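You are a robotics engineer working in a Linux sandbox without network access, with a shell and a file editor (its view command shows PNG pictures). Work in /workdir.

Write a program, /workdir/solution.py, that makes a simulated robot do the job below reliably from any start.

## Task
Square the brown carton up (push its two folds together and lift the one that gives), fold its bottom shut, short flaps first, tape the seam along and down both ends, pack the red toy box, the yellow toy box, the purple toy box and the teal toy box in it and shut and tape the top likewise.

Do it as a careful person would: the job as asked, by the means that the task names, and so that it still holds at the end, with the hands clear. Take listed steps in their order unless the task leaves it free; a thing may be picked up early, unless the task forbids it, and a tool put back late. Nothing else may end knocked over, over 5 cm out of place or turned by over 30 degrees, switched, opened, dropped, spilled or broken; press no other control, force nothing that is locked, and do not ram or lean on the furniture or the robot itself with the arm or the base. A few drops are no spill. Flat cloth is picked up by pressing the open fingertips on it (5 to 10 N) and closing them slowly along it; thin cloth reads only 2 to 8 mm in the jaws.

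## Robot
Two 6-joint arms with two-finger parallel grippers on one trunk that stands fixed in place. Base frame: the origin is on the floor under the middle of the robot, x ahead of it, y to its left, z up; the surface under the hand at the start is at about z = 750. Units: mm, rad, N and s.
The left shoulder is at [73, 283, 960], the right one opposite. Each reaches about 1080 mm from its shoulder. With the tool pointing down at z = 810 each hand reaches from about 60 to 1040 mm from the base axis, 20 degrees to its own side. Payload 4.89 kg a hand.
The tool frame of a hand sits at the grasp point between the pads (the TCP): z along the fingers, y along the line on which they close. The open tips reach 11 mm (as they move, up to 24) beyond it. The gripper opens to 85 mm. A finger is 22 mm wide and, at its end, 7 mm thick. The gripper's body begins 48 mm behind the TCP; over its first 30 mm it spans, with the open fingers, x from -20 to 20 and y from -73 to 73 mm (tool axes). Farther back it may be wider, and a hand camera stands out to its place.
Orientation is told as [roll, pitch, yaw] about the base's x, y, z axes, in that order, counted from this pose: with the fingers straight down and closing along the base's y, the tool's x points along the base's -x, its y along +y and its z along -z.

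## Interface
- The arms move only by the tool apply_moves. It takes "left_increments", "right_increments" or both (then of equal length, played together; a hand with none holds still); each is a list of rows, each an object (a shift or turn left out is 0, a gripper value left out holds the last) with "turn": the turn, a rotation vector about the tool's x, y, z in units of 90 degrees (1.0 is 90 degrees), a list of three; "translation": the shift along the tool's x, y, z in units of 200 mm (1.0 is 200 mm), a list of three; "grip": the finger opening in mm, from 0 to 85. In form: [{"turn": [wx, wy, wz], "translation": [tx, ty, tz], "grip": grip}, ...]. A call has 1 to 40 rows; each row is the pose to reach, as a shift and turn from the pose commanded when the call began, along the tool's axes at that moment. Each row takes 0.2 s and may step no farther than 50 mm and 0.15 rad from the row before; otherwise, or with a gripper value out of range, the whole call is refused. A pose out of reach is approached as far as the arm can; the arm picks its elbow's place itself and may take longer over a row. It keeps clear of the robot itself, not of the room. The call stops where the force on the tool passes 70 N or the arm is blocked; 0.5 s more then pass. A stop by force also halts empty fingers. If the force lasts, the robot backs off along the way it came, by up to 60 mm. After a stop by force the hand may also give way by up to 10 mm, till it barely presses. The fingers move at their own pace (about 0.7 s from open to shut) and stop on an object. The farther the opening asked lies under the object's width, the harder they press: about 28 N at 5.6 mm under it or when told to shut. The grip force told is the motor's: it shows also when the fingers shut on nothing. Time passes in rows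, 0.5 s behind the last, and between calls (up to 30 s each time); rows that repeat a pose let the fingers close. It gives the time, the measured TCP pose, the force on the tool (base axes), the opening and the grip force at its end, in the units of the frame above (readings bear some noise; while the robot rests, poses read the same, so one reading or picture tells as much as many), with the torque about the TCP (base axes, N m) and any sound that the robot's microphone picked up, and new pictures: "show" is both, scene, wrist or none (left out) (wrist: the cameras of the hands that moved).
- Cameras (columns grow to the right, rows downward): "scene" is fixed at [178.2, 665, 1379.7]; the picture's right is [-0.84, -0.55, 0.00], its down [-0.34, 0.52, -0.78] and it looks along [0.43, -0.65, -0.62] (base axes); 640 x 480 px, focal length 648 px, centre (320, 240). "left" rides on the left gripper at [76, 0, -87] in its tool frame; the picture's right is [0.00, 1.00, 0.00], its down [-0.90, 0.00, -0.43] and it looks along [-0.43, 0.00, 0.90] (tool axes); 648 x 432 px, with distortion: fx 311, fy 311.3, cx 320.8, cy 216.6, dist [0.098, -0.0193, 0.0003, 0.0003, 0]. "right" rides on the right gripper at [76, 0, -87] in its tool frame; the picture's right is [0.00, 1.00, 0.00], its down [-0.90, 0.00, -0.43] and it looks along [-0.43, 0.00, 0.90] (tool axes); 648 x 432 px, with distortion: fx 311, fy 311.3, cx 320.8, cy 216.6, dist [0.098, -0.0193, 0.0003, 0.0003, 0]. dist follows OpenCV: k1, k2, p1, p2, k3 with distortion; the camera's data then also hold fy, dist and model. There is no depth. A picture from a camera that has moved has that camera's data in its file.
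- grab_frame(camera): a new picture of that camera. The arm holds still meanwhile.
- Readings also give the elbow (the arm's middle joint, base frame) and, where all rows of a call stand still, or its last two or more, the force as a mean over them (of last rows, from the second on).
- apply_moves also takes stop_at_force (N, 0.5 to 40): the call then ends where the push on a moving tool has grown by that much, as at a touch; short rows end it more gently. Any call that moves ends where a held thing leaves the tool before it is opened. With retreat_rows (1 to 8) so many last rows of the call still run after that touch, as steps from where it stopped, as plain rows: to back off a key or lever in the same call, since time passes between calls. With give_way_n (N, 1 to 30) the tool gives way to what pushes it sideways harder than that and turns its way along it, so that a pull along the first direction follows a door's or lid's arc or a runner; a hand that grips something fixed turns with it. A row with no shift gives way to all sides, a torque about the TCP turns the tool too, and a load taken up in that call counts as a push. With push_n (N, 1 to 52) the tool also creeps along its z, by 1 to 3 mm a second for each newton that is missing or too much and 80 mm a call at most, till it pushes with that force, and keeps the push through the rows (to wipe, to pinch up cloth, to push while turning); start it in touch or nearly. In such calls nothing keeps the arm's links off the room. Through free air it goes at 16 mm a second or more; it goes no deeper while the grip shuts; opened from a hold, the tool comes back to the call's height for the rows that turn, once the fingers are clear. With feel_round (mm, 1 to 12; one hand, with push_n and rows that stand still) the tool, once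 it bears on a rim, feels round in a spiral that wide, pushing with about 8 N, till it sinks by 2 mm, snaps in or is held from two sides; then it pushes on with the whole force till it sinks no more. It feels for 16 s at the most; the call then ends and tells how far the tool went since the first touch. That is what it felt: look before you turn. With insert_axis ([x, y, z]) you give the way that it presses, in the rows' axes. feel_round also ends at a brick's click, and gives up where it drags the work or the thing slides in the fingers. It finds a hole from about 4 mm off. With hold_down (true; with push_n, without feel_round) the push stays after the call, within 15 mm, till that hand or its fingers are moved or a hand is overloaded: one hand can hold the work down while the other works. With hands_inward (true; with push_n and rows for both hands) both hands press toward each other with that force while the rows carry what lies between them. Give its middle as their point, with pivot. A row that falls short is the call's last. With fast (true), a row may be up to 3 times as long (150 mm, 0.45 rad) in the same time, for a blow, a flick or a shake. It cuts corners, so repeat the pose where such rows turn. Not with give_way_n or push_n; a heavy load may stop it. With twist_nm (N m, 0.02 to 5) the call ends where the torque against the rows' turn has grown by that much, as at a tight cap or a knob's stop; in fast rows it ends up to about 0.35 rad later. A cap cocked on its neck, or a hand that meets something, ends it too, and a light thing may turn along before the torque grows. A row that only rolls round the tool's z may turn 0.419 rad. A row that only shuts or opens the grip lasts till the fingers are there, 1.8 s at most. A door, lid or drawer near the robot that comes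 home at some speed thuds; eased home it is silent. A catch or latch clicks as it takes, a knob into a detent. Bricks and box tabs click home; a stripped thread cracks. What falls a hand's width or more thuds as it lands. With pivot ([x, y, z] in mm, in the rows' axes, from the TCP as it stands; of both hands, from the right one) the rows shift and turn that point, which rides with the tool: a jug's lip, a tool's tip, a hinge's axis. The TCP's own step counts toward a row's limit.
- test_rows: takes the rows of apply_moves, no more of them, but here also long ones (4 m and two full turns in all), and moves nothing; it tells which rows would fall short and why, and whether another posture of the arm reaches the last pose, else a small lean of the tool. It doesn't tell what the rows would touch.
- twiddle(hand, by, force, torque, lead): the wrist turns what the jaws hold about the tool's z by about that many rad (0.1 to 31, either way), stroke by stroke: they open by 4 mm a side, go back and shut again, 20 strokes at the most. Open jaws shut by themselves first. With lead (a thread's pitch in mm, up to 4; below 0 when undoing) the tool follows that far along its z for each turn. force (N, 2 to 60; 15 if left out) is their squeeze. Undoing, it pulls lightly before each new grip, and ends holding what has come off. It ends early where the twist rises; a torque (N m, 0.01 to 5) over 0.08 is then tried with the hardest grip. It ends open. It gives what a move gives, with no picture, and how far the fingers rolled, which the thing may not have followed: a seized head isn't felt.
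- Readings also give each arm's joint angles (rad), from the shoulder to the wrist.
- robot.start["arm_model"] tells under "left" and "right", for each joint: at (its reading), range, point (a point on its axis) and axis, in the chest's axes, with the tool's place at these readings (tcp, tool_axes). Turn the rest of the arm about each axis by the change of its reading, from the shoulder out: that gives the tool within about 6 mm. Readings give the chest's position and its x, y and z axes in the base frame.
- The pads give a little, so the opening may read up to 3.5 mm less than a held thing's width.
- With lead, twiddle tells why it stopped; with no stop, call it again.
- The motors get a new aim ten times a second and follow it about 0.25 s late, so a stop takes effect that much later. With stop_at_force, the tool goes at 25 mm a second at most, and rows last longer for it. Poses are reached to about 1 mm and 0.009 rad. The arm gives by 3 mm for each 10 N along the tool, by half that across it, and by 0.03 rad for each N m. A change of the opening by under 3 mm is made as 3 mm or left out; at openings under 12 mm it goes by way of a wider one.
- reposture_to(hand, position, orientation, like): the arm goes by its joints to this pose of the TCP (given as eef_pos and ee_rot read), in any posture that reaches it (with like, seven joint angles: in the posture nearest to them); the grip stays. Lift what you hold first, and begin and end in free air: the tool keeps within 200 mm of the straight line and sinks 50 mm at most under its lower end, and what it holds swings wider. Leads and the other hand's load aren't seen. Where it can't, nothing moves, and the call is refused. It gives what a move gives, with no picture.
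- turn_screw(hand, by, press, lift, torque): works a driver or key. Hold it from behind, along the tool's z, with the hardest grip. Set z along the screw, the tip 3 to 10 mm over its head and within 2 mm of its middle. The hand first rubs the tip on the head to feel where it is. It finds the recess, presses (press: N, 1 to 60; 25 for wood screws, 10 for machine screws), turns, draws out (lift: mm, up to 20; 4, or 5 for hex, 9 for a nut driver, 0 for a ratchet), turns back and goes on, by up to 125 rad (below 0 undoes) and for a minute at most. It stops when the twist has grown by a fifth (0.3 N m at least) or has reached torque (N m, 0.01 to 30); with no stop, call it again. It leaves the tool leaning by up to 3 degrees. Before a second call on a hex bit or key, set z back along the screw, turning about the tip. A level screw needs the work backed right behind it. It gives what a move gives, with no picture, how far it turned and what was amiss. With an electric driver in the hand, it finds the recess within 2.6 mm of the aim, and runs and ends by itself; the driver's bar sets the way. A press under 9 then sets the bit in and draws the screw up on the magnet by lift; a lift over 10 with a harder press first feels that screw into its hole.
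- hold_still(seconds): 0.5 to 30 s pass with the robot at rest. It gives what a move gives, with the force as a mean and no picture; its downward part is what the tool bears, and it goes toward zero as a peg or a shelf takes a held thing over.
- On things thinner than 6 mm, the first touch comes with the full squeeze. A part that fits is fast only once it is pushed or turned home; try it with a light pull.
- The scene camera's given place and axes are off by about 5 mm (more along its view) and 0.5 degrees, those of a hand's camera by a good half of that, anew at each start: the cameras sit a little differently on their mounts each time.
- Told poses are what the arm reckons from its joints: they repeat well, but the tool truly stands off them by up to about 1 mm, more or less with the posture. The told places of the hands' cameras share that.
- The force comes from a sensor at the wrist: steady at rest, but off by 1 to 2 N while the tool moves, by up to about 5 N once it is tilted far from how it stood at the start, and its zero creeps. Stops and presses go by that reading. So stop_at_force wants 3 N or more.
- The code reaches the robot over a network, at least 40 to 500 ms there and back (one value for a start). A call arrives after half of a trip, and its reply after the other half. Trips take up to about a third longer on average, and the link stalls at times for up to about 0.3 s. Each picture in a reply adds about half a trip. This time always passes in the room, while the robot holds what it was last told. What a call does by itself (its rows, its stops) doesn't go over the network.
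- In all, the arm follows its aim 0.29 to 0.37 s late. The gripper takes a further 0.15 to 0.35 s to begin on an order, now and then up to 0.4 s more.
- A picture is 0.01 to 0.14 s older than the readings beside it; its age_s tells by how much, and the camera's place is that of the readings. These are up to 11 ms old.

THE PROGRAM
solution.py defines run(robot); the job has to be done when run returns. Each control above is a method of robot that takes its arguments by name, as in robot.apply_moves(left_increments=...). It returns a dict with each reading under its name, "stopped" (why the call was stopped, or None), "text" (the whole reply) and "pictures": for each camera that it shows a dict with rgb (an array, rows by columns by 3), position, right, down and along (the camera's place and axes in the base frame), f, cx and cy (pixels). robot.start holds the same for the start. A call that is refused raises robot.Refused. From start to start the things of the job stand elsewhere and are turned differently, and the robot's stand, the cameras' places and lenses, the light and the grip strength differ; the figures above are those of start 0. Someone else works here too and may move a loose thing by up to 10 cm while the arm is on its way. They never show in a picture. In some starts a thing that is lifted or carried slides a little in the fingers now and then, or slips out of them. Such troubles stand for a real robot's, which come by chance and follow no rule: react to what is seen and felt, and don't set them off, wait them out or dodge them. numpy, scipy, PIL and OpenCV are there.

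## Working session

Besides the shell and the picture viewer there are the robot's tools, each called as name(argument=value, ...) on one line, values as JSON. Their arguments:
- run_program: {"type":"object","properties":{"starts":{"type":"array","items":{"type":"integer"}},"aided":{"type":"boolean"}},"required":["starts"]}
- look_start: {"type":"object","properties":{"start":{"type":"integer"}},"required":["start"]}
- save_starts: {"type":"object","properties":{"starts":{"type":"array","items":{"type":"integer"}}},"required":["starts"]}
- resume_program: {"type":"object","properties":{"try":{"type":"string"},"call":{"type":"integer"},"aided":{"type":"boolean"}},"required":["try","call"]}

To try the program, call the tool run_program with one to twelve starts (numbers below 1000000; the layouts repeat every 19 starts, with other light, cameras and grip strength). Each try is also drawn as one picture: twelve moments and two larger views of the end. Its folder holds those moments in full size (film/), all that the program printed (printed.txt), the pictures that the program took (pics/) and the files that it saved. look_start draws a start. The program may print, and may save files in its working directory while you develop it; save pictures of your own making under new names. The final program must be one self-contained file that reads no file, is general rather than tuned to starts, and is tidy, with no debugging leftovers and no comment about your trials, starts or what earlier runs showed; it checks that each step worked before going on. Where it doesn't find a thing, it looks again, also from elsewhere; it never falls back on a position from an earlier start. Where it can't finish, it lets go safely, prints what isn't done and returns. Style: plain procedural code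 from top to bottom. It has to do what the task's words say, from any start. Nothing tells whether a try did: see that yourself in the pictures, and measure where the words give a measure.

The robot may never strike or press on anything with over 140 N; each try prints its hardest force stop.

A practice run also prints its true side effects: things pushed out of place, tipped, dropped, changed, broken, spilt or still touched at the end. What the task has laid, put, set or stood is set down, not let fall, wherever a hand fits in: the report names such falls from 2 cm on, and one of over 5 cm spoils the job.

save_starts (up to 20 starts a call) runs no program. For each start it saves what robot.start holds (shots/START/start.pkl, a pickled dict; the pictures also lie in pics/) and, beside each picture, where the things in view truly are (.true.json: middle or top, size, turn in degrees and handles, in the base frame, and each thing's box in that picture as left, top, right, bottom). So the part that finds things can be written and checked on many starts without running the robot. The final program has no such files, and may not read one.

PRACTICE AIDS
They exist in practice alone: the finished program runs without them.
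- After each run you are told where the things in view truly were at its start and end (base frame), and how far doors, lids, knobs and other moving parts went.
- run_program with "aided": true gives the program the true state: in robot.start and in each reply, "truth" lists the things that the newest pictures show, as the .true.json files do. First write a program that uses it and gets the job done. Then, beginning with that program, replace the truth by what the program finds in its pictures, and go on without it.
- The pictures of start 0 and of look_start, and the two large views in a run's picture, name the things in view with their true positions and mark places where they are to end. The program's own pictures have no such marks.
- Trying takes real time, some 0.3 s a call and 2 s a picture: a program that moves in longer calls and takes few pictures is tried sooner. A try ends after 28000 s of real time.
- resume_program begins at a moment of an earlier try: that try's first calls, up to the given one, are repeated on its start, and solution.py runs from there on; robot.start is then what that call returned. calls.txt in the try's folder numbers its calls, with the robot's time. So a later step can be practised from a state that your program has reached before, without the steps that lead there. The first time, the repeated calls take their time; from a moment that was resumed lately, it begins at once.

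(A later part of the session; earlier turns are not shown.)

```bash
cd /workdir/src; cat a_geo.py c_arm.py
```

```text
"""Square up a flat carton, tape its bottom, pack four toy boxes and tape its top.

Lengths are in mm and angles in degrees. Poses are 4 x 4 matrices in the base frame.
The carton's frame sits in the middle of its walls: x along the seam, from the left
end to the right one, y away from the robot, z up.
"""
import itertools
import re
from functools import partial

import cv2
import numpy as np
from scipy.optimize import minimize
from scipy.spatial import ConvexHull
from scipy.spatial.distance import cdist
from scipy.spatial.transform import Rotation

HANDS = ("left", "right")
X, Y, Z = np.eye(3)
TABLE = 750.0
TOOL_DOWN = np.diag([-1.0, 1.0, -1.0])
TOYS = ("red", "yellow", "purple", "teal")
NAMES = {"flat": "flat carton", "gun": "tape gun", "leaflet": "leaflet", **{toy: toy + " toy box" for toy in TOYS}}

state = {}


class Trouble(Exception):
    """A step did not work."""


# ---------------------------------------------------------------- geometry

def vec(*parts):
    return np.array(parts, float)


def unit(v):
    return np.asarray(v, float) / np.linalg.norm(v)


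def cos(angle):
    return np.cos(np.radians(angle))


def sin(angle):
    return np.sin(np.radians(angle))


def heading(angle):
    return vec(cos(angle), sin(angle), 0)


def bearing(v):
    return np.degrees(np.arctan2(v[1], v[0]))


def rot(axis, angle):
    return Rotation.from_rotvec(unit(axis) * np.radians(angle)).as_matrix()


def pose(point=(0, 0, 0), axes=np.eye(3)):
    result = np.eye(4)
    result[:3, :3] = axes
    result[:3, 3] = point
    return result


def placed(x, y, z, yaw):
    return pose((x, y, z), rot(Z, yaw))


def axes_from(z, x):
    """Axes with the given z, and with x as near to the given one as can be."""
    z = unit(z)
    x = unit(x - z * (x @ z))
    return np.column_stack([x, np.cross(z, x), z])


def shifted(start, shift):
    return pose(start[:3, 3] + shift, start[:3, :3])


def carried(frame, points):
    return np.asarray(points, float) @ frame[:3, :3].T + frame[:3, 3]


def apart(a, b):
    """Distance and angle between two poses."""
    angle = Rotation.from_matrix(a[:3, :3].T @ b[:3, :3]).magnitude()
    return np.linalg.norm(b[:3, 3] - a[:3, 3]), np.degrees(angle)


def between(a, b, part):
    turn = Rotation.from_matrix(a[:3, :3].T @ b[:3, :3]).as_rotvec()
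    axes = a[:3, :3] @ Rotation.from_rotvec(part * turn).as_matrix()
    return pose(a[:3, 3] + part * (b[:3, 3] - a[:3, 3]), axes)


def leaning(toward, tilt, camera):
    """Axes of a tool that points down, its wrist tilted toward one side."""
    return axes_from(-Z * cos(tilt) - toward * sin(tilt), camera)


def tip_reach(opening):
    return np.sqrt(57.0 ** 2 - (opening / 2 - 6) ** 2) - 32.8


def touching(point, normal, axes, opening=0, finger=0):
    """Tool pose in which a fingertip meets a surface; finger -1 or 1 names one of the open pair."""
    half = vec(11, 3.5 if finger else 7, 0)
    middle = vec(0, finger * (opening / 2 + 3.5), tip_reach(opening))
    return pose(point - axes @ (middle - half * np.clip(4 * normal @ axes, -1, 1)), axes)


# ---------------------------------------------------------------- moving

def measured(hand):
    reply = state["reply"]
    return pose(reply[hand + "_eef_pos"], Rotation.from_euler("xyz", reply[hand + "_ee_rot"]).as_matrix() @ TOOL_DOWN)


def force(hand):
    reply = state["reply"]
    return np.array(reply.get(hand + "_mean force") or reply[hand + "_contact_force"], float)


def opening(hand):
    return state["reply"][hand + "_grip_width"]


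def rows_through(ways, step, turn):
    """Cuts the hands' lists of poses into short rows that keep in step with each other."""
    legs = max(len(way) for way in ways.values())
    ways = {hand: [state[hand]] + way + way[-1:] * (legs - len(way)) for hand, way in ways.items()}
    rows = []
    for leg in range(legs):
        spans = [apart(way[leg], way[leg + 1]) for way in ways.values()]
        count = max(1, int(np.ceil(max(max(d / step, a / turn) for d, a in spans) - 1e-6)))
        for i in range(1, count + 1):
            rows.append({hand: between(way[leg], way[leg + 1], i / count) for hand, way in ways.items()})
    return rows


def increment(hand, target, grip):
    change = np.linalg.inv(state[hand]) @ target
    row = {"translation": (change[:3, 3] / 200).tolist(),
           "turn": (Rotation.from_matrix(change[:3, :3]).as_rotvec() / (np.pi / 2)).tolist()}
    return row if grip is None else dict(row, grip=float(grip))


def move(left=None, right=None, grips=(None, None), step=40.0, turn=7.5, rest=0, gently=False, **options):
    """Leads the hands through poses, one or a list for each; gently: they are not to meet anything hard."""
    tag = options.pop("tag", "")  #D
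    if gently:
        options["stop_at_force"] = 28
    grips = dict(zip(HANDS, grips))
    ways = {}
    for hand, way in zip(HANDS, (left, right)):
        if way is not None or grips[hand] is not None:
            ways[hand] = way if isinstance(way, list) else [state[hand] if way is None else way]
    rows = rows_through(ways, step, turn)
    rows += rows[-1:] * rest
    state["views"] = None
    for _ in range(40):
        count = min(len(rows), 40, int(160 / turn))
        calls = {hand + "_increments": [increment(hand, row[hand], grips[hand]) for row in rows[:count]] for hand in ways}
        reply = state["reply"] = state["robot"].apply_moves(**calls, **options)
        state["heard"] += reply["text"].partition("heard: ")[2].split("\n")[0] + " "
        state.update(rows[count - 1])
        stopped = reply["stopped"] or reply["text"].partition("out of reach")[2]
        if stopped:
            count = min(count, int((re.findall(r"row (\d+)", stopped) or [count])[0]))
            state.update({hand: measured(hand) for hand in (HANDS if "measured one" in stopped else ways)})
        report(tag, ways, count == len(rows))  #D
        check_hold()
        short_by = max(apart(state[hand], rows[count - 1][hand])[0] for hand in ways)
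        if "left the tool" in stopped:
            count -= 1
        elif reply["stopped"] or short_by > 15:
            raise Trouble("an arm could not go its way")
        rows = rows[count:]
        if not rows:
            return
        rows = rows_through({hand: [rows[0][hand]] for hand in ways}, step, turn) + rows[1:]
    raise Trouble("an arm kept stopping")


def take_hold(hand, name, width, grasp):
    """Notes what the fingers have shut on; grasp: the tool in the thing's frame."""
    if abs(opening(hand) - width) > 5:
        move_hand(hand, None, grip=width + 25, rest=3, tag="missed")
        raise Trouble("the fingers missed the %s" % NAMES[name])
    state["held"] = {"hand": hand, "name": name, "width": width, "grasp": grasp, "from": state["places"].pop(name)}


def check_hold():
    held = state["held"]
    if held and opening(held["hand"]) < held["width"] - 5:
        state["held"] = None
        raise Trouble("the %s slipped out of the fingers" % NAMES[held["name"]])


def move_hand(hand, way, grip=None, **options):
    move(**{hand: way}, grips=[grip if other == hand else None for other in HANDS], **options)


def hand_at(out):
    return "right" if out[0] > 0 else "left"


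def move_at(box, out, way, **options):
    """Leads the hand at one end of the carton through poses in the carton's frame."""
    move_hand(hand_at(out), [box @ p for p in way], **options)


def move_both(frame, pairs, **options):
    """Leads both hands through pairs of poses that are given in a thing's frame."""
    move([frame @ pair[0] for pair in pairs], [frame @ pair[1] for pair in pairs], **options)


def feel(hand, start, way, push, reach):
    """Steps from a free pose along a way till the hand pushes with this force; tells how far that was."""
    move_hand(hand, start, step=15, rest=3, tag="free")
    state["free force"], depth, felt = force(hand), 0.0, 0.0
    while felt < push - 0.6:
        depth += np.clip((push - felt) * 0.3, 0.6, 3) if way[2] else np.clip((push - felt) * 1.2, 1, 5)
        if depth > reach:
            raise Trouble("the %s hand did not meet what it felt for" % hand)
        move_hand(hand, shifted(start, depth * way), rest=2, tag=None)
        felt = (state["free force"] - force(hand)) @ way
    log("      felt %.1f at %.1f" % (felt, depth))  #D
    return depth


def raised(target, height, upright=False):
    axes = axes_from(-Z, target[:3, 0]) if upright else target[:3, :3]
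    return pose(target[:3, 3] + Z * max(0, height - target[2, 3]), axes)


def resting(hand):
    return pose((320, 580 if hand == "left" else -580, 1120), TOOL_DOWN)


def way_room(ways):
    """The least room that the arms have between the first and the last of these poses."""
    things = obstacles()
    rows = [{**{hand: state[hand] for hand in HANDS}, **row} for row in rows_through(ways, 50, 12)]
    return min(room_at(row["left"], row["right"], things, gun_held_at(row["right"])) for row in rows)


def travel(left=None, right=None, height=1070, **options):
    """Goes up, across and down; where that is too tight, by way of the places of rest, upright or higher."""
    targets = {hand: target for hand, target in zip(HANDS, (left, right)) if target is not None}
    routes = []
    for level, upright, detours in itertools.product((height, height + 70), (False, True), ((), ("left",), ("right",), HANDS)):
        route = {}
        for hand, target in targets.items():
            start, end = raised(state[hand], level, upright), raised(target, level, upright)
            middle = resting(hand) if hand in detours else between(start, end, 0.5)
            route[hand] = [target] if sum(apart(state[hand], target)) < 30 else [start, middle, end, target]
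        routes.append((way_room(route), route))
        if routes[-1][0] >= 8:
            break
    log("      route %d room %.0f %s" % (len(routes), max(r[0] for r in routes), state["why"])) if len(routes) > 1 else 0  #D
    move(**max(routes, key=lambda option: round(option[0]))[1], **options)


# ---------------------------------------------------------------- room for the arms

def balls(start, end, radius, count):
    return np.c_[np.linspace(start, end, count), np.full(count, radius)]


def moved_balls(frame, spheres):
    return np.c_[carried(frame, spheres[:, :3]), spheres[:, 3]]


def gap(a, b):
    return (cdist(a[:, :3], b[:, :3]) - a[:, 3:] - b[:, 3]).min()


def gap_to_block(spheres, frame, half):
    beyond = np.abs((spheres[:, :3] - frame[:3, 3]) @ frame[:3, :3]) - half
    return (np.linalg.norm(np.maximum(beyond, 0), axis=1) + np.minimum(beyond.max(1), 0) - spheres[:, 3]).min()


HAND_BALLS = np.array([(0, side * y, z, r) for y, z, r in ((20, 0, 16), (40, -25, 20), (52, -65, 22), (20, -62, 24)) for side in (-1, 1)]
                      + [(0, 0, -112, 40), (0, 0, -145, 41), (-42, 0, -100, 25), (82, 0, -101, 27), (54, 0, -117, 22)], float)
GUN_BALLS = np.vstack([balls((139, -50, -16), (139, -50, 16), 14, 3), balls((-140, -17, 0), (-40, -17, 0), 20, 5),
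                       [np.r_[vec(31, 10, 0) + 26 * heading(a), 33] for a in range(0, 360, 60)], [(100, -25, 0, 26)]])


def arm_at(hand, tool, load=None):
    """The arm as a heap of balls, and the room (in mm, or the like) that it has to its limits and to the robot."""
    mirror = vec(1, -1 if hand == "left" else 1, 1)
    base, pointing, camera = vec(60, -420, 960), tool[:3, 2] * mirror, tool[:3, 0] * mirror
    wrist = tool[:3, 3] * mirror - 242 * pointing
    swing = bearing(wrist - base) - np.degrees(np.arcsin(min(1, 134 / np.linalg.norm((wrist - base)[:2]))))
    ahead, inward = heading(swing), heading(swing + 90)
    pitch = np.degrees(np.arctan2(-pointing @ ahead, -pointing[2]))
    link = ahead * cos(pitch) - Z * sin(pitch)
    knuckle = wrist - 100 * link
    out, up = (knuckle - base) @ ahead, knuckle[2] - base[2]
    span = np.hypot(out, up)
    bend = np.degrees(np.arccos(np.clip((span ** 2 - 425 ** 2 - 392 ** 2) / (2 * 425 * 392), -1, 1)))
    slant = np.degrees(np.arctan2(out, up) - np.arctan2(392 * sin(bend), 425 + 392 * cos(bend)))
    elbow = base + 425 * (ahead * sin(slant) + Z * cos(slant))
    roll = np.degrees(np.arccos(np.clip(-camera @ link, -1, 1)))
    sideways = np.degrees(np.arcsin(np.clip(abs(pointing @ inward), 0, 1)))
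    mirror = np.r_[mirror, 1]
    upper = np.vstack([balls(base + 138 * inward, elbow + 138 * inward, 56, 9), balls(base - 140 * Z, base, 65, 3)]) * mirror
    fore = np.vstack([balls(elbow + 120 * inward, elbow, 58, 3), balls(elbow, knuckle - 127 * inward, 43, 9),
                      balls(knuckle - 142 * inward, knuckle, 52, 4)]) * mirror
    end = np.vstack([np.vstack([balls(knuckle, wrist, 48, 3), balls(wrist, wrist + 105 * pointing, 42, 3)]) * mirror,
                     moved_balls(tool, HAND_BALLS)] + ([] if load is None else [load]))
    free = np.vstack([fore, end])
    mast = (np.hypot(free[:, 0] + 20, free[:, 1]) - free[:, 3] - 90).min()
    room = min(gap(end, upper), mast + 15, (158 - bend) * 6, 815 - span, (80 - sideways) * 5, (170 - roll) * 4)
    state["why"] = dict(own=gap(end, upper), mast=mast + 15, elbow=(158 - bend) * 6, far=815 - span, side=(80 - sideways) * 5, roll=(170 - roll) * 4)  #D
    return np.vstack([upper, free]), room


def room_at(left, right, things, gun=None):
    """The least room that the arms have in these poses; things: (frame, half size) of what stands about."""
    a, room_a = arm_at("left", left)
    why = {"L" + k: v for k, v in state["why"].items()}  #D
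    b, room_b = arm_at("right", right, None if gun is None else moved_balls(gun, GUN_BALLS))
    why.update({"R" + k: v for k, v in state["why"].items()}, arms=gap(a, b))  #D
    both = np.vstack([a[12:], b[12:]])
    why.update({"thing%d" % i: gap_to_block(both, *t) + 10 for i, t in enumerate(things)}); state["why"] = min(why, key=why.get)  #D
    return min([room_a, room_b, gap(a, b)] + [gap_to_block(both, *thing) + 10 for thing in things])
```

```bash
cd /workdir/src; cat b_see.py f_look.py
```

```text
# ---------------------------------------------------------------- shapes

def block(low, high):
    return np.array(list(itertools.product(*zip(low, high))), float)


def disc(middle, radius):
    return np.array([middle + radius * heading(a) for a in range(0, 360, 15)])


def drum(x, y, radius):
    return np.vstack([disc(vec(x, y, z), radius) for z in (-24, 24)])


def hinge(out):
    """Middle of the upper flap's hinge on the carton's side `out`."""
    return out * 111.5 + 47 * Z if out[0] else out * 76.5 + 50.5 * Z


def carton_shape(short, far, near, legs):
    """Walls and flaps, the upper flaps folded by these angles; legs: it stands on its other flaps."""
    parts = [] if legs else [block((-112, -77, -53), (112, 77, -50))]
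    for out, angle, width in ((X, short, 71), (-X, short, 71), (Y, far, 106), (-Y, near, 106)):
        top, along = hinge(out), np.cross(Z, out)
        foot = top * vec(1, 1, -1)
        edges = [(top, foot, width + 6), (top, top + 75 * (Z * cos(angle) - out * sin(angle)), width)]
        if legs:
            edges.append((foot, foot - 75 * Z, width))
        parts += [np.array([end + side * half * along for end in (a, b) for side in (-1, 1)]) for a, b, half in edges]
    return parts


def tube_shape(angle):
    """The carton lying open on a long wall, about the middle of its walls."""
    slant = vec(77 * cos(angle), 0, 77 * sin(angle))
    ring = [-111 * X - slant, 111 * X - slant, 111 * X + slant, -111 * X + slant]
    return [np.array([p + y * Y for p in (ring[i - 1], ring[i]) for y in (-125, 125)]) for i in range(4)]


FLAT_SHAPE = [block((-185, -125.5, 0), (185, 125.5, 7))]
TOY_SHAPE = [block((-26, -48, -20), (26, 48, 20))]
GUN_SHAPE = [disc(vec(31, 10, 27), 37), block((-153, -27, -15), (-34, -7, 15))]
TAPE_SHAPE = [drum(31, 10, 51), np.vstack([drum(139, -50, 12), drum(60, -33, 1)])]
LEAFLET_SLOPE = unit(vec(0, 136, 265))

# hue from, hue to, least saturation
COLOURS = {"red": (-18, 13, 0.25), "yellow": (39, 60, 0.36), "purple": (245, 290, 0.2), "teal": (165, 198, 0.24),
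           "card": (20, 39, 0.28), "tape": (18, 38, 0.6), "print": (20, 42, 0.16)}


# ---------------------------------------------------------------- seeing

def colour_cast(image):
    """The camera's colour of the grey that fills most of a wide view."""
    level = image.sum(2) + 1
    shares = image / level[..., None]
    lit = (level > np.percentile(level, 35)) & (level < 740)
    grey = np.median(shares[lit], 0)
    for _ in range(3):
        grey = np.median(shares[lit & (np.abs(shares - grey).max(2) < 0.02)], 0)
    return 3 * grey


def view_from(picture, camera):
    lens = np.array([[picture["f"], 0, picture["cx"]], [0, picture.get("fy", picture["f"]), picture["cy"]], [0, 0, 1]])
    image = np.asarray(picture["rgb"], np.float32)
    if picture.get("dist") is not None:
        image = cv2.undistort(image, lens, np.asarray(picture["dist"], float))
    image = cv2.GaussianBlur(image, (0, 0), 0.8)
    if camera not in state["casts"]:
        state["casts"][camera] = colour_cast(image)
    hue, saturation, value = cv2.split(cv2.cvtColor((image / state["casts"][camera]).astype(np.float32), cv2.COLOR_RGB2HSV))
    value /= np.percentile(value, 70)
    axes = np.column_stack([picture["right"], picture["down"], picture["along"]])
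    place = pose(picture["position"], axes) @ pose(state["mounts"].get(camera, np.zeros(3)))
    hidden = (value < 0.12) | ((value < 0.5) & (saturation < 0.25))
    return {"camera": place, "lens": lens, "hue": (hue + 60) % 360 - 60, "saturation": saturation, "seen": ~hidden}


def grab(camera):
    return view_from(state["robot"].grab_frame(camera=camera)["pictures"][camera], camera)


def pixels(view, points):
    rays = (points - view["camera"][:3, 3]) @ view["camera"][:3, :3] @ view["lens"].T
    return rays[..., :2] / np.maximum(rays[..., 2:], 10)


def point_at(view, pixel, height):
    ray = view["camera"][:3, :3] @ np.linalg.solve(view["lens"], [*pixel, 1])
    return view["camera"][:3, 3] + ray * (height - view["camera"][2, 3]) / min(ray[2], -0.05)


def coloured(view, colour, glare=False):
    """A colour's mask; glare: what is washed out by the light counts too."""
    low, high, pale = COLOURS[colour]
    mask = (view["hue"] > low) & (view["hue"] < high) & (view["saturation"] > pale * (0.42 if glare else 1))
    return (mask & view["seen"]).astype(np.uint8)


def patches(view, colour, glare):
    """A colour's mask, with the print on the toy boxes filled in, and the middles of its largest patches."""
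    mask = coloured(view, colour, glare)
    mask &= cv2.dilate(cv2.erode(mask, np.ones((2, 2), np.uint8)), np.ones((3, 3), np.uint8))
    count, labels, stats, middles = cv2.connectedComponentsWithStats(cv2.dilate(mask, np.ones((5, 5), np.uint8)))
    largest = [i for i in 1 + np.argsort(-stats[1:, cv2.CC_STAT_AREA])[:4] if stats[i, cv2.CC_STAT_AREA] > 150]
    if colour in TOYS:
        for i in largest:
            cv2.fillConvexPoly(mask, cv2.convexHull(cv2.findNonZero(mask * (labels == i))), 1)
    return mask, [middles[i] for i in largest]


def outline(view, frame, shape, corner, size):
    canvas = np.zeros(size[::-1], np.uint8)
    for part in shape:
        points = np.clip(pixels(view, carried(frame, part)) - corner, -2000, 2000)
        cv2.fillConvexPoly(canvas, cv2.convexHull(np.round(points * 16).astype(np.int32)), 255, cv2.LINE_AA, 4)
    return canvas


def match(view, mask, frame, shape):
    """How well a shape covers the mask, from 0 to 1; what is hidden or out of the picture counts a little against it."""
    edge = 200
    size = (mask.shape[1] + 2 * edge, mask.shape[0] + 2 * edge)
    drawn = outline(view, frame, shape, (-edge, -edge), size) > 127
    inside = drawn[edge:-edge, edge:-edge]
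    ring = cv2.dilate(inside.astype(np.uint8), np.ones((13, 13), np.uint8)) > 0
    shown = (inside & view["seen"]).sum()
    return (inside & (mask > 0)).sum() / (shown + (ring & ~inside & (mask > 0)).sum() + 0.6 * (drawn.sum() - shown) + 1)


def support(sights, frame, shape):
    """The pixels of the masks that a shape covers, less the others that it covers."""
    return sum(np.sum((outline(view, frame, shape, (0, 0), mask.shape[::-1]) > 127) * (2.0 * mask - view["seen"])) for view, mask in sights)


def fit(sights, model, start, steps):
    """Adjusts a model's numbers till its outline lies on the masks; sights: (view, mask) pairs.

    model(numbers) gives a frame and a shape. Tells the match and the numbers.
    """
    frame, shape = model(start)
    windows = []
    for view, mask in sights:
        spots = pixels(view, carried(frame, np.vstack(shape)))
        limit = np.array(mask.shape[::-1])
        low = np.clip(spots.min(0) - 60, 0, limit - 2).astype(int)
        high = np.clip(spots.max(0) + 60, low + 2, limit).astype(int)
        weights = cv2.GaussianBlur((2.0 * mask - 1) * (view["seen"] | (mask > 0)), (0, 0), 1.2).astype(np.float32)
        windows.append((view, low, tuple(high - low), weights[low[1]:high[1], low[0]:high[0]].copy()))

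    def cost(numbers):
        drawing = model(numbers)
        return -sum(float(np.vdot(outline(view, *drawing, low, size), weights)) for view, low, size, weights in windows)

    for scale in (1, 0.3):
        simplex = start + np.vstack([np.zeros(len(steps)), scale * np.diag(steps)])
        start = minimize(cost, start, method="Nelder-Mead", options={"initial_simplex": simplex, "xatol": 0.05, "fatol": 1e9, "maxfev": 250}).x
    return np.mean([match(view, mask, *model(start)) for view, mask in sights]), start


def refine(sights, frame, shape):
    """Shifts and turns a shape on the table till it fits; tells the match and the frame."""
    def model(numbers):
        return placed(*numbers[:2], frame[2, 3], numbers[2]), shape

    quality, numbers = fit(sights, model, np.r_[frame[:2, 3], bearing(frame[:3, 0])], (12, 12, 6))
    return quality, model(numbers)[0]


def find(view, colour, shape, height, yaws, anchor=np.zeros(3)):
    """The best place of a shape in a view, as (match, frame); anchor: the middle of its largest patch of colour."""
    best = (0.0, None)
    for glare in (False, True):
        mask, middles = patches(view, colour, glare)
        for middle in middles:
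            point = point_at(view, middle, height + anchor[2])
            guesses = [placed(*(point - rot(Z, yaw) @ anchor)[:2], height, yaw) for yaw in yaws]
            quality, frame = refine([(view, mask)], max(guesses, key=lambda guess: match(view, mask, guess, shape)), shape)
            if quality > best[0] and 100 < frame[0, 3] < 1200 and abs(frame[1, 3]) < 900:
                best = (quality, frame)
        if best[0] > 0.94:
            break
    return best


def find_flat(view):
    return find(view, "card", FLAT_SHAPE, TABLE, range(-165, -10, 15))


def find_toy(view, colour):
    return find(view, colour, TOY_SHAPE, TABLE + 20, range(0, 180, 15))


def find_gun(view):
    return find(view, "red", GUN_SHAPE, TABLE + 29, range(-180, 180, 15), vec(31, 10, 27))


def find_leaflet(views):
    """The leaflet's frame, from its two rows of four brown drawings on white."""
    def on_sheet(spots):
        return np.array([x * X - 96 * Y + up * LEAFLET_SLOPE for x, up in spots])

    columns = (-156, -52, 52, 156)
    drawn = on_sheet([(x + dx, up) for x in columns for dx in (-25, 0, 25) for up in (55, 85, 190, 215, 235)])
    blank = on_sheet([(x, up) for x in range(-200, 201, 25) for up in (15, 140, 280)]
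                     + [(x, up) for x in (-206, 206) for up in range(40, 260, 25)])

    def best_of(xs, ys, yaws, blur):
        maps = [np.pad(cv2.GaussianBlur(coloured(view, "print") * 1.0, (0, 0), blur), 1) for view in views]
        places = np.array([(x, y, TABLE) for x in xs for y in ys])
        results = []
        for yaw in yaws:
            score = 0
            for view, brown in zip(views, maps):
                for spots, weight in ((drawn, 1), (blank, -1.5)):
                    at = np.round(pixels(view, places[:, None] + spots @ rot(Z, yaw).T)).astype(int) + 1
                    score += weight * brown[at[..., 1].clip(0, brown.shape[0] - 1), at[..., 0].clip(0, brown.shape[1] - 1)].mean(1)
            results.append((score.max(), *places[score.argmax(), :2], yaw))
        return max(results)

    _, x, y, yaw = best_of(range(500, 1150, 15), range(-500, 400, 15), range(-140, -9, 7), 3)
    near = np.arange(-18, 19, 3)
    quality, x, y, yaw = best_of(x + near, y + near, yaw + near / 3, 1.5)
    return quality, placed(x, y, TABLE, yaw)


def viewing(point, toward, tilt, distance):
    """The pose in which a hand's camera sees a point, well clear of the fingers, from this side and this far off."""
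    axes = leaning(toward, tilt - 20, toward)
    return pose(point + distance * (toward * sin(tilt) + Z * cos(tilt)) - axes @ vec(76, 0, -87), axes)


# ---------------------------------------------------------------- finding things

LOOKOUTS = (((480, 170), (480, -400)), ((720, 150), (800, -380)), ((400, 380), (480, -640)), ((420, 20), (620, -330)))
GOOD = {"flat": 0.8, "gun": 0.72, "leaflet": 0.7, **{toy: 0.85 for toy in TOYS}}


def find_in(views, name):
    if name == "leaflet":
        return find_leaflet(views)
    finder = {"flat": find_flat, "gun": find_gun}.get(name, lambda view: find_toy(view, name))
    return max((finder(view) for view in views), key=lambda found: found[0])


def survey(names):
    """Looks over the table from one pair of places after another, till these things are seen well."""
    names = list(names)
    for spots in LOOKOUTS:
        travel(*[viewing(vec(*spot, TABLE), -X, 18, 520) for spot in spots], grips=(85, 85), tag="lookout")
        views = [grab(camera) for camera in ("scene",) + HANDS]
        for name in names[:]:
            quality, frame = find_in(views, name)
            found(name, quality, frame)  #D
            if quality >= GOOD[name]:
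                state["places"][name] = frame
                names.remove(name)
        if not names:
            return
    raise Trouble("the %s is nowhere to be seen" % NAMES[names[0]])


def look_down(hand, point, sides, tilt):
    """A view of a point from above, with the camera on the first of these sides that leaves room."""
    other = HANDS[hand == "left"]
    options = [{hand: viewing(point, heading(side), tilt, 400), other: resting(other)} for side in sides]
    travel(**max(options, key=lambda option: min(20, room_at(**option, things=obstacles()))), grips=(85, 85), tag="look down")
    return grab(hand)


def locate(name, hand):
    """Looks at a thing from close by; searches for it if it is gone."""
    for tilt, side in ((12, 180), (12, 180), (28, 140), (28, 220), (38, 180)):
        if name not in state["places"]:
            survey([name])
        last = state["places"].pop(name)
        quality, frame = find_in([look_down(hand, last[:3, 3], (side, side - 40, side + 40), tilt)], name)
        found(name, quality, frame)  #D
        if quality >= GOOD[name]:
            state["places"][name] = frame
            if apart(last, frame)[0] < 30:
                return frame
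    raise Trouble("the %s is not seen clearly" % NAMES[name])


def calibrate(hand, name):
    """Sees one thing from opposite sides; half the difference is how far the camera sits off its told place."""
    for tilt in (0, 15, 25):
        point = state["places"][name][:3, 3]
        views = [look_down(hand, point, [side], tilt) for side in (90, 270)]
        (first, a), (second, b) = [find_in([view], name) for view in views]
        found(name, first, a); found(name, second, b)  #D
        if min(first, second) >= 0.88 and apart(a, b)[0] < 22:
            state["mounts"][hand] = (b - a)[:3, 3] @ views[0]["camera"][:3, :3] / 2
            log("      mount", hand, state["mounts"][hand])  #D
            return
        locate(name, hand)
    raise Trouble("the %s camera could not be checked" % hand)


def check_in_place(name, hand, colour, shape):
    """Looks once more at a thing from just over it."""
    move_hand(hand, state[hand], rest=3, tag=None)
    view, expected = grab(hand), state["places"][name]
    results = [refine([(view, patches(view, colour, glare)[0])], expected, shape) for glare in (False, True)]
    quality, frame = max(results, key=lambda result: result[0])
    found(name, quality, frame)  #D
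    if quality < 0.55 or apart(frame, expected)[0] > 9 or apart(frame, expected)[1] > 6:
        raise Trouble("the %s has been moved" % NAMES[name])


def measure_grasp(box):
    """Shows the hanging gun to the left camera, as it turns and slides a little in the jaws."""
    def model(numbers):
        grasp = shifted(gun_grasp(numbers[0]), vec(numbers[1], 0, numbers[2]))
        return measured("right") @ np.linalg.inv(grasp), TAPE_SHAPE + GUN_SHAPE[1:]

    gun, things = box @ gun_at(0, 130, 88), obstacles()
    options = [viewing(carried(gun, vec(50, -20, 0)), rot(Z, swing) @ -facing(box)[:3, 0], tilt, 300)
               for swing in (0, 12, -12) for tilt in (78, 68, 58)]
    travel(max(options, key=lambda option: min(25, room_at(option, gun @ gun_hold(), things, gun))), gun @ gun_hold(),
           height=box[2, 3] + 240, grips=(85, None), step=30, turn=6, tag="show")
    view = grab("left")
    quality, numbers = fit([(view, coloured(view, "red") | coloured(view, "tape"))], model, vec(42, 0, 0), (4, 4, 3))
    state["held"]["grasp"] = np.linalg.inv(model(numbers)[0]) @ measured("right")
    log("      grasp %.2f" % quality, numbers); true_grasp()  #D
    if quality < 0.4 or np.any(np.abs(numbers - vec(42, 0, 0)) > (10, 18, 12)):
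        raise Trouble("the tape gun sits badly in the fingers")


def carton_sights():
    """The carton as both hands see it from its ends."""
    if state["views"] is None:
        box, things, poses = facing(state["box"]), obstacles(), {}
        for hand, out in zip(HANDS, (-X, X)):
            options = [{**{other: resting(other) for other in HANDS}, hand: box @ viewing(0 * Z, rot(Z, -out[0] * swing) @ out, tilt, 390)}
                       for tilt in (54, 46, 38) for swing in (15, 30, 0, 45)]
            poses[hand] = max(options, key=lambda option: min(25, room_at(**option, things=things)))[hand]
        travel(**poses, grips=(85, 85), tag="look at carton")
        state["views"] = [grab(hand) for hand in HANDS]
    return [(view, coloured(view, "card")) for view in state["views"]]


def find_carton(forms):
    """Finds the carton in one of these forms, (height, shape), and tells which it has."""
    for _ in range(4):
        sights, last = carton_sights(), facing(state["box"])
        results = [refine(sights, at_height(last, height), shape) for height, shape in forms]
        if max(result[0] for result in results) < 0.8:
            views = state["views"] + [grab("scene")]
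            yaws = bearing(last[:3, 0]) + np.arange(-75, 76, 15)
            for i, (height, shape) in enumerate(forms):
                guesses = [find(view, "card", shape, height, yaws)[1] for view in views]
                tries = [refine(sights, guess, shape) for guess in guesses if guess is not None]
                results[i] = max(tries + [results[i]], key=lambda result: result[0])
        best = int(np.argmax([support(sights, frame, shape) for (_, frame), (_, shape) in zip(results, forms)]))
        quality, state["box"] = results[best][0], facing(results[best][1])
        log("      carton", best, " ".join("%.2f/%.0f" % (r[0], support(sights, r[1], f[1]) / 100) for r, f in zip(results, forms))); audit(False)  #D
        if quality >= 0.75 and apart(at_height(last, 0), at_height(state["box"], 0))[0] < 60:
            return best
        state["views"] = None
    raise Trouble("the carton is not seen as it should be")
```

```bash
cd /workdir/src; cat d_act.py
```

```text
# ---------------------------------------------------------------- squaring up

SLIDE = 140.0


def top_fold(angle):
    """Where the right fold is, seen from the left one, when the short walls stand at this angle."""
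    return vec(220 + 150 * cos(angle), 0, 2 + 150 * sin(angle))


def backstop(shift, angle=0):
    tilt = max(0, angle - 68)
    axes = leaning(-X, tilt, -X)
    return pose(vec(shift - 1, 0, 2 + 22 * sin(tilt)) - axes @ vec(-11, 0, 24), axes)


def fold_pusher(angle, squeeze=0, lift=0):
    fold = top_fold(angle)
    slope = np.degrees(np.arctan2(fold[2], fold[0])) + lift
    point = vec(-1, 0, 3) + (np.linalg.norm(fold) + 2 - squeeze) * vec(cos(slope), 0, sin(slope))
    axes = leaning(-X, slope, X)
    return pose(point - axes @ vec(-11, 0, 19), axes)


def corner_fork(angle, shift, rise=0):
    """The half open fingers set astride the upper right corner."""
    axes = leaning(X, min(25, (180 - angle) * 0.3), -Y)
    back = 45 * cos(25) + 45 * sin(25) * np.tan(np.radians(np.clip(90 - angle, 0, 25)))
    point = top_fold(angle) + vec(shift - back, 0, 1 + rise)
    return pose(point - axes @ vec(0, -np.sign(axes[0, 1]) * 22.5, tip_reach(45)), axes)


def pop_open(fold):
    """Pushes the two folds together, lifts the right one and creases the tube; fold: the left fold's frame."""
    left, right = shifted(backstop(0), -7 * X), shifted(fold_pusher(0), 7 * X)
    travel(fold @ shifted(left, 50 * Z), fold @ shifted(right, 50 * Z), grips=(0, 0), tag="over folds"); audit()  #D
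    move_both(fold, [(left, right)], step=8, gently=True, tag="down")
    move_both(fold, [(backstop(0), fold_pusher(0, 6))], step=4, tag="in")
    lifts = [fold_pusher(2, 8, 4), fold_pusher(2, 20, 8.5), fold_pusher(2, 22, 10), fold_pusher(45)]
    move(right=[fold @ p for p in lifts], step=4, tag="pop")
    angles = (52, 60, 68, 75, 82, 90, 80, 68, 55, 42, 28)
    move_both(fold, [(backstop(0, a), fold_pusher(a)) for a in angles], step=14, tag="crease")
    move_both(fold, [(shifted(backstop(0), shift * vec(-1, 0, 1)), shifted(fold_pusher(28), shift))
                     for shift in (8 * X, vec(8, 0, 70))], tag="off")


def bend_square(fold, start):
    """Bends the tube over to the left from this angle, so far that it springs back to square."""
    stop = shifted(backstop(0, start), -7 * X)
    travel(fold @ shifted(stop, 70 * Z), fold @ corner_fork(start, 14, 70), grips=(0, 45), tag="fork over"); audit()  #D
    move_both(fold, [(stop, corner_fork(start, 14)), (backstop(0, start), corner_fork(start, 0))], step=10, gently=True, tag="fork")
    pairs = []
    for angle in np.linspace(start, 104, 11)[1:]:
        shift = min(SLIDE, 160 * (cos(start) - cos(angle)))
        pairs.append((backstop(shift, angle), corner_fork(angle, shift, np.interp(angle, (75, 90), (1, -1)))))
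    move_both(fold, pairs, step=8, tag="to 104")
    away = shifted(pairs[-1][0], vec(-40, 0, 45))
    move(left=[fold @ away, fold @ shifted(away, vec(-130, 0, 160))], step=25, tag="left away")
    move(right=[fold @ corner_fork(a, shift, -1) for a in (110, 116, 122, 127, 131, 133)], step=8, rest=2, tag="over")
    back = [corner_fork(a, shift, 4 + (133 - a) / 4) for a in (133, 122, 111, 100, 90)]
    move(right=[fold @ p for p in back + [corner_fork(90, shift + 30, 90)]], step=10, tag="back")


# ---------------------------------------------------------------- turning the carton

def clamp(roll, half):
    """Both hands with a fingertip on the middle of each end wall, rolled about the seam's direction."""
    turn = pose(axes=rot(X, -roll))
    return [turn @ touching(side * half * X, side * X, leaning(side * X, 47, -Y)) for side in (-1, 1)]


def beside(roll):
    return [shifted(p, 50 * Z) for p in clamp(roll, 148)]


def turn_carton(start, end, first_roll, last_roll):
    """Carries the carton between the fingertips; a quarter roll brings its near side to the top."""
    travel(*[start @ p for p in beside(first_roll)], grips=(0, 0), tag="beside"); audit()  #D
    move_both(start, [clamp(first_roll, 135), clamp(first_roll, 119)], step=12, gently=True, tag="near")
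    move_both(start, [clamp(first_roll, 109)], step=4, rest=2, tag="squeeze")
    ways = [[], []]
    for part in np.linspace(0, 1, 10):
        frame = between(start, end, part)
        angle = part * (last_roll - first_roll)
        if last_roll != first_roll:
            frame[2, 3] = TABLE + (start[2, 3] - TABLE) * cos(angle) + (end[2, 3] - TABLE) * sin(angle)
        for way, p in zip(ways, clamp(first_roll + angle, 109)):
            way.append(shifted(frame, 10 * Z) @ p)
    move(*ways, step=15, turn=5, tag="turn")
    move_both(shifted(end, -1 * Z), [clamp(last_roll, 109)], step=4, rest=2, tag="set down")
    move_both(end, [clamp(last_roll, 118)], step=5, tag="loose")
    move_both(end, [clamp(last_roll, 135), beside(last_roll)], step=25, tag="free")


# ---------------------------------------------------------------- folding the flaps

def flap_axes(out, angle):
    """The way from hinge to edge and the outer normal of the flap on the side `out`, folded by angle."""
    return Z * cos(angle) - out * sin(angle), out * cos(angle) + Z * sin(angle)


def on_short_flap(out, angle, clear=0):
    along, normal = flap_axes(out, angle)
    return touching(hinge(out) + 15 * Y + 44 * along + (1.5 + clear) * normal, normal, leaning(out, 25, -Y))


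def on_both_short_flaps(out, angle, clear=0):
    """An open hand: one finger folds the flap on the side `out`, the other comes down on the opposite one."""
    along, normal = flap_axes(out, angle)
    return touching(hinge(out) - 36 * Y + 65.5 * along + (1.5 + clear) * normal, normal, leaning(X, 0, -Y), 85, -out[0])


def on_long_flap(out, side, angle, above=0):
    """Shut fingers that come from the end `out`, on the edge of the far flap (side 1) or the near one (-1).

    Bearing down there, they keep the light carton from sliding.
    """
    along, normal = flap_axes(side * Y, angle)
    point = hinge(side * Y) + 45 * out + 75 * along + 1.5 * normal + above * Z
    return touching(point, flap_axes(side * Y, 65)[1], rot(X, -25 * side) @ leaning(out, 22, -Y))


def near_end(box):
    """The end whose hand has the longer way to the far flap, and so takes the near one."""
    return X if box[0, 0] > 0 else -X


def fold_long_flap(box, out, side, first_angle, last_angle):
    """Finds a flap's edge by touch and folds the flap in."""
    above = 9 - feel(hand_at(out), box @ on_long_flap(out, side, first_angle, 9), -Z, 6, 19)
    way = [on_long_flap(out, side, a, np.interp(a, (20, 60), (above, 0))) for a in np.linspace(first_angle, last_angle, 14)]
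    move_at(box, out, way, step=7, rest=2, gently=True, tag="fold")


def let_go_of_flap(box, out, side):
    way = [on_long_flap(out, side, a) for a in (70, 55, 40)] + [on_long_flap(out, side, 30, 70)]
    move_at(box, out, way, step=12, tag="let go")


def fold_flaps(box):
    """Folds both short flaps in, then both long ones, which keep the short ones down."""
    travel(*[box @ shifted(on_short_flap(out, 0, 16), 60 * Z) for out in (-X, X)], grips=(0, 0), tag="over short"); audit()  #D
    steps = [(0, 16)] + [(angle, 0) for angle in np.linspace(0, 90, 10)]
    move_both(box, [[on_short_flap(out, *step) for out in (-X, X)] for step in steps], step=10, rest=2, gently=True, tag="short")
    out = near_end(box)
    move_at(box, out, [on_short_flap(out, a) for a in (70, 50, 35)] + [shifted(on_short_flap(out, 35), 70 * Z)], step=15, tag="up")
    move_at(box, out, [shifted(on_both_short_flaps(out, 45, 10), 45 * Z)], grip=85, step=20, rest=4, tag="open")
    way = [on_both_short_flaps(out, 45, 10)] + [on_both_short_flaps(out, a) for a in (45, 60, 70, 80, 92)]
    move_at(box, out, way, step=10, rest=2, gently=True, tag="both")
    move_at(box, -out, [shifted(on_short_flap(-out, 90), 115 * Z - 50 * out), on_long_flap(-out, 1, 0, 40)], step=20, tag="to far")
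    fold_long_flap(box, -out, 1, 0, 60)
    move_at(box, out, [shifted(on_both_short_flaps(out, 90), 115 * Z + 20 * out)], step=15, tag="up")
    move_at(box, out, [on_long_flap(out, -1, 0, 40)], grip=0, step=15, tag="to near")
    move_at(box, -out, [on_long_flap(-out, 1, a) for a in (70, 80, 87)], step=7, rest=2, gently=True, tag="far")
    let_go_of_flap(box, -out, 1)
    fold_long_flap(box, out, -1, 0, 87)
    let_go_of_flap(box, out, -1)


def fold_last_flap(box, side, angle):
    """Folds one long flap in while the other keeps the short ones down."""
    out = -side * near_end(box)
    travel(**{hand_at(out): box @ on_long_flap(out, side, angle, 40), hand_at(-out): resting(hand_at(-out))}, grips=(0, 0), tag="to flap")
    fold_long_flap(box, out, side, angle, 87)
    let_go_of_flap(box, out, side)


# ---------------------------------------------------------------- taping

ROLLER = vec(139, -50, 0)
LID = 53.0


def gun_grasp(tilt):
    """The tool in the gun's frame. It leans back, as the gun's weight would turn it in the jaws anyway."""
    turn = rot(Y, -tilt)
    return pose(vec(-50, -17, -14) + turn @ vec(-8, 0, 21), turn @ leaning(X, 0, -X))


def gun_at(along, height, angle):
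    """The gun with its roller at this place of the seam; angle: of the handle over the way it goes."""
    forward = -vec(cos(angle), 0, sin(angle))
    axes = np.column_stack([forward, np.cross(Y, forward), Y])
    return pose(vec(along, 0, LID + height) - axes @ ROLLER, axes)


def on_lid(along, across, height, side):
    """The open left hand on the long flaps, its wrist leaning toward this bearing."""
    return touching(vec(along, across, LID + height), Z, leaning(heading(side), 32, heading(side)), 85)


def best_hold(box, ahead):
    """The left hand's place on the lid, ahead of the gun or behind it, that leaves most room: (room, pose)."""
    if ahead:
        holds = [on_lid(68, 0, 0, side) for side in (210, 330)]
        checks = [((-160, 65, 88), vec(0, -200, 70)), ((-150, -62, 88), 65 * Z), ((-150, -62, 88), 0 * Z), ((-105, 22, 88), 15 * Z)]
    else:
        holds = [on_lid(along, -20, 0, side) for along, side in ((0, 210), (-40, 250), (-40, 290))]
        checks = [((0, 12, 65), vec(0, -150, 30)), ((100, 12, 42), 25 * Z), ((136, -12, 22), 0 * Z),
                  ((120, -64, 22), 0 * Z), ((120, -64, 50), 0 * Z), ((150, -64, 55), 0 * Z)]
    things = obstacles(without="gun")
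    rooms = [min(room_at(box @ shifted(hold, shift), gun_pose(box, *place), things, box @ gun_at(*place))
                 for place, shift in checks) for hold in holds]
    return max(rooms), holds[np.argmax(rooms)]


def holds_gun():
    return state["held"] is not None and state["held"]["name"] == "gun"


def gun_hold():
    return state["held"]["grasp"] if holds_gun() else gun_grasp(42)


def gun_pose(box, *place):
    return box @ gun_at(*place) @ gun_hold()


def gun_held_at(tool):
    return tool @ np.linalg.inv(gun_hold()) if holds_gun() else None


def take_gun():
    """Takes the gun by its handle and lifts it."""
    grasp = locate("gun", "right") @ gun_grasp(35)
    travel(right=shifted(grasp, 90 * Z), grips=(None, 55), tag="over gun")
    check_in_place("gun", "right", "red", GUN_SHAPE)
    move(right=grasp, step=15, gently=True, tag="down")
    move(grips=(None, 0), rest=5, tag="shut")
    take_hold("right", "gun", 21, gun_grasp(42))
    state["held"]["from"] = state.setdefault("gun's place", state["held"]["from"])
    move(right=shifted(grasp, 30 * Z), step=6, tag="lift")
    move(right=shifted(grasp, 220 * Z), step=20, tag="lift")


def put_back():
    """Sets what is held down where it was taken from."""
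    held = state["held"]
    hand, place = held["hand"], held["from"] @ held["grasp"]
    travel(**{HANDS[hand == "left"]: resting(HANDS[hand == "left"])}, tag="other away")
    travel(**{hand: shifted(place, 60 * Z)}, height=1130, step=25, turn=6, tag="over place"); true_grasp()  #D
    feel(hand, shifted(place, 18 * Z), -Z, 7, 36)
    state["held"], state["places"][held["name"]] = None, held["from"]
    move_hand(hand, None, grip=held["width"] + 25, rest=4, tag="open")
    move_hand(hand, shifted(state[hand], 120 * Z), step=20, tag="up")


def roll(box, places, inward, push, depth):
    """Rolls the tape on through these places, keeping up the push; tells how deep the gun is led for that."""
    inward = box[:3, :3] @ inward
    for place in places:
        move(right=shifted(gun_pose(box, *place), depth * inward), step=8, turn=4, rest=2, tag=None)
        felt = (state["free force"] - force("right")) @ inward
        log("     ", np.round(place).tolist(), "d %.1f F" % depth, (force("right") - state["free force"]) @ box[:3, :3], "w%.1f" % opening("right"))  #D
        if felt < 1:
            raise Trouble("the roller lost touch with the carton")
        depth += np.clip((push - felt) * (0.35 if inward[2] < -0.5 else 0.8), -4, 4)
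    return depth


def tape_seam(box):
    """Lays one strip: up the first end, along the seam and down the other end, and cuts it."""
    ahead, behind = best_hold(box, True)[1], best_hold(box, False)[1]
    travel(box @ shifted(ahead, vec(0, -200, 70)), tag="left waits")
    move(right=[gun_pose(box, -160, 65, 88), gun_pose(box, -150, -62, 88)], step=25, turn=6, tag="beside"); true_grasp(); audit()  #D
    move(left=box @ shifted(ahead, 65 * Z), step=25, tag="left over")
    move(left=box @ shifted(ahead, -11 * Z), step=8, rest=2, gently=True, tag="straddle")
    state["heard"] = ""
    depth = feel("right", gun_pose(box, -137, -64, 88), box[:3, 0], 4.5, 36) - 14
    first = roll(box, [(-123, height, 88) for height in (-52, -38, -24, -10)], X, 5.3, depth) - 123
    if "rip" not in state["heard"]:
        raise Trouble("the tape did not catch")
    move(right=[gun_pose(box, first, 4, 88), gun_pose(box, first - 5, 26, 88)], step=8, tag="corner")
    slid = feel("right", gun_pose(box, -100, 26, 88), -Z, 10, 28) - 12
    state["held"]["grasp"] = shifted(gun_hold(), slid * X)
    away = vec(0, -150, 30)
    move(left=[box @ shifted(*p) for p in ((ahead, 18 * Z), (ahead, away), (behind, away))], step=15, tag="left off")
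    depth = roll(box, [(along, 14, 65 - 0.23 * along) for along in range(-80, 1, 20)], -Z, 8.5, 0)
    depth = roll(box, [(along, 14, 65 - 0.23 * along) for along in range(20, 101, 20)], -Z, 7, depth)
    move(left=box @ shifted(behind, 25 * Z), step=20, tag="left on")
    move(left=box @ shifted(behind, -11 * Z), step=8, rest=2, gently=True, tag="straddle")
    move(right=[gun_pose(box, 112, 14 - depth, 42), gun_pose(box, 136, 16 - depth, 22)], step=6, turn=4, tag="corner")
    depth = feel("right", gun_pose(box, 136, -12, 22), -box[:3, 0], 5.5, 32) - 13
    depth = roll(box, [(123, height, 22) for height in (-25, -38, -51, -64)], -X, 5.5, depth)
    if "snap" in state["heard"]:
        raise Trouble("the tape broke off")
    for angle in (28, 34, 39, 43, 46, 49, 52, 55):
        depth = roll(box, [(123, -64, angle)], -X, 4.5, depth)
        if "snap" in state["heard"]:
            break
    move(right=[gun_pose(box, 150, -64, angle), gun_pose(box, 170, 60, angle)], step=15, tag="off"); true_grasp()  #D
    move(left=[box @ shifted(behind, 25 * Z), box @ shifted(behind, vec(0, -150, 70))], step=15, tag="clear")


# ---------------------------------------------------------------- packing

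def toy_grasp(side):
    """The tool in a toy box's frame: off its middle, so that the camera finds room in the carton."""
    return pose(vec(0, side * 20, 10), leaning(X, 0, side * Y))


def in_carton(along, height, end):
    """The tool in the carton, with the toy box toward one end and this high over the floor."""
    return pose(vec(end * along, 0, height - 17), leaning(X, 0, -end * X))


def take_toy(colour):
    toy = locate(colour, "left")
    things = obstacles(without=colour)
    side = max((-1, 1), key=lambda side: room_at(toy @ toy_grasp(side), state["right"], things[1:]))
    grasp = toy @ toy_grasp(side)
    travel(shifted(grasp, 70 * Z), grips=(72, None), tag="over toy")
    check_in_place(colour, "left", colour, TOY_SHAPE)
    move(grasp, step=12, gently=True, tag="down")
    move(grips=(45, None), rest=5, tag="shut")
    take_hold("left", colour, 51, toy_grasp(side))
    move(shifted(grasp, 30 * Z), step=10, rest=3, tag="lift")


def stow_toy(box, count):
    end, floor = (-1, 1)[count % 2], 40 * (count // 2)
    travel(box @ in_carton(0, 195, end), height=985, tag="over carton"); audit()  #D
    move([box @ in_carton(0, 105, end), box @ in_carton(33, 95, end), box @ in_carton(33, floor + 10, end)], step=8, gently=True, tag="in")
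    feel("left", state["left"], -Z, 6, 20)
    state["held"] = None
    move(grips=(62, None), rest=4, tag="open")
    move([box @ in_carton(33, 195, end)], step=15, tag="out")
```

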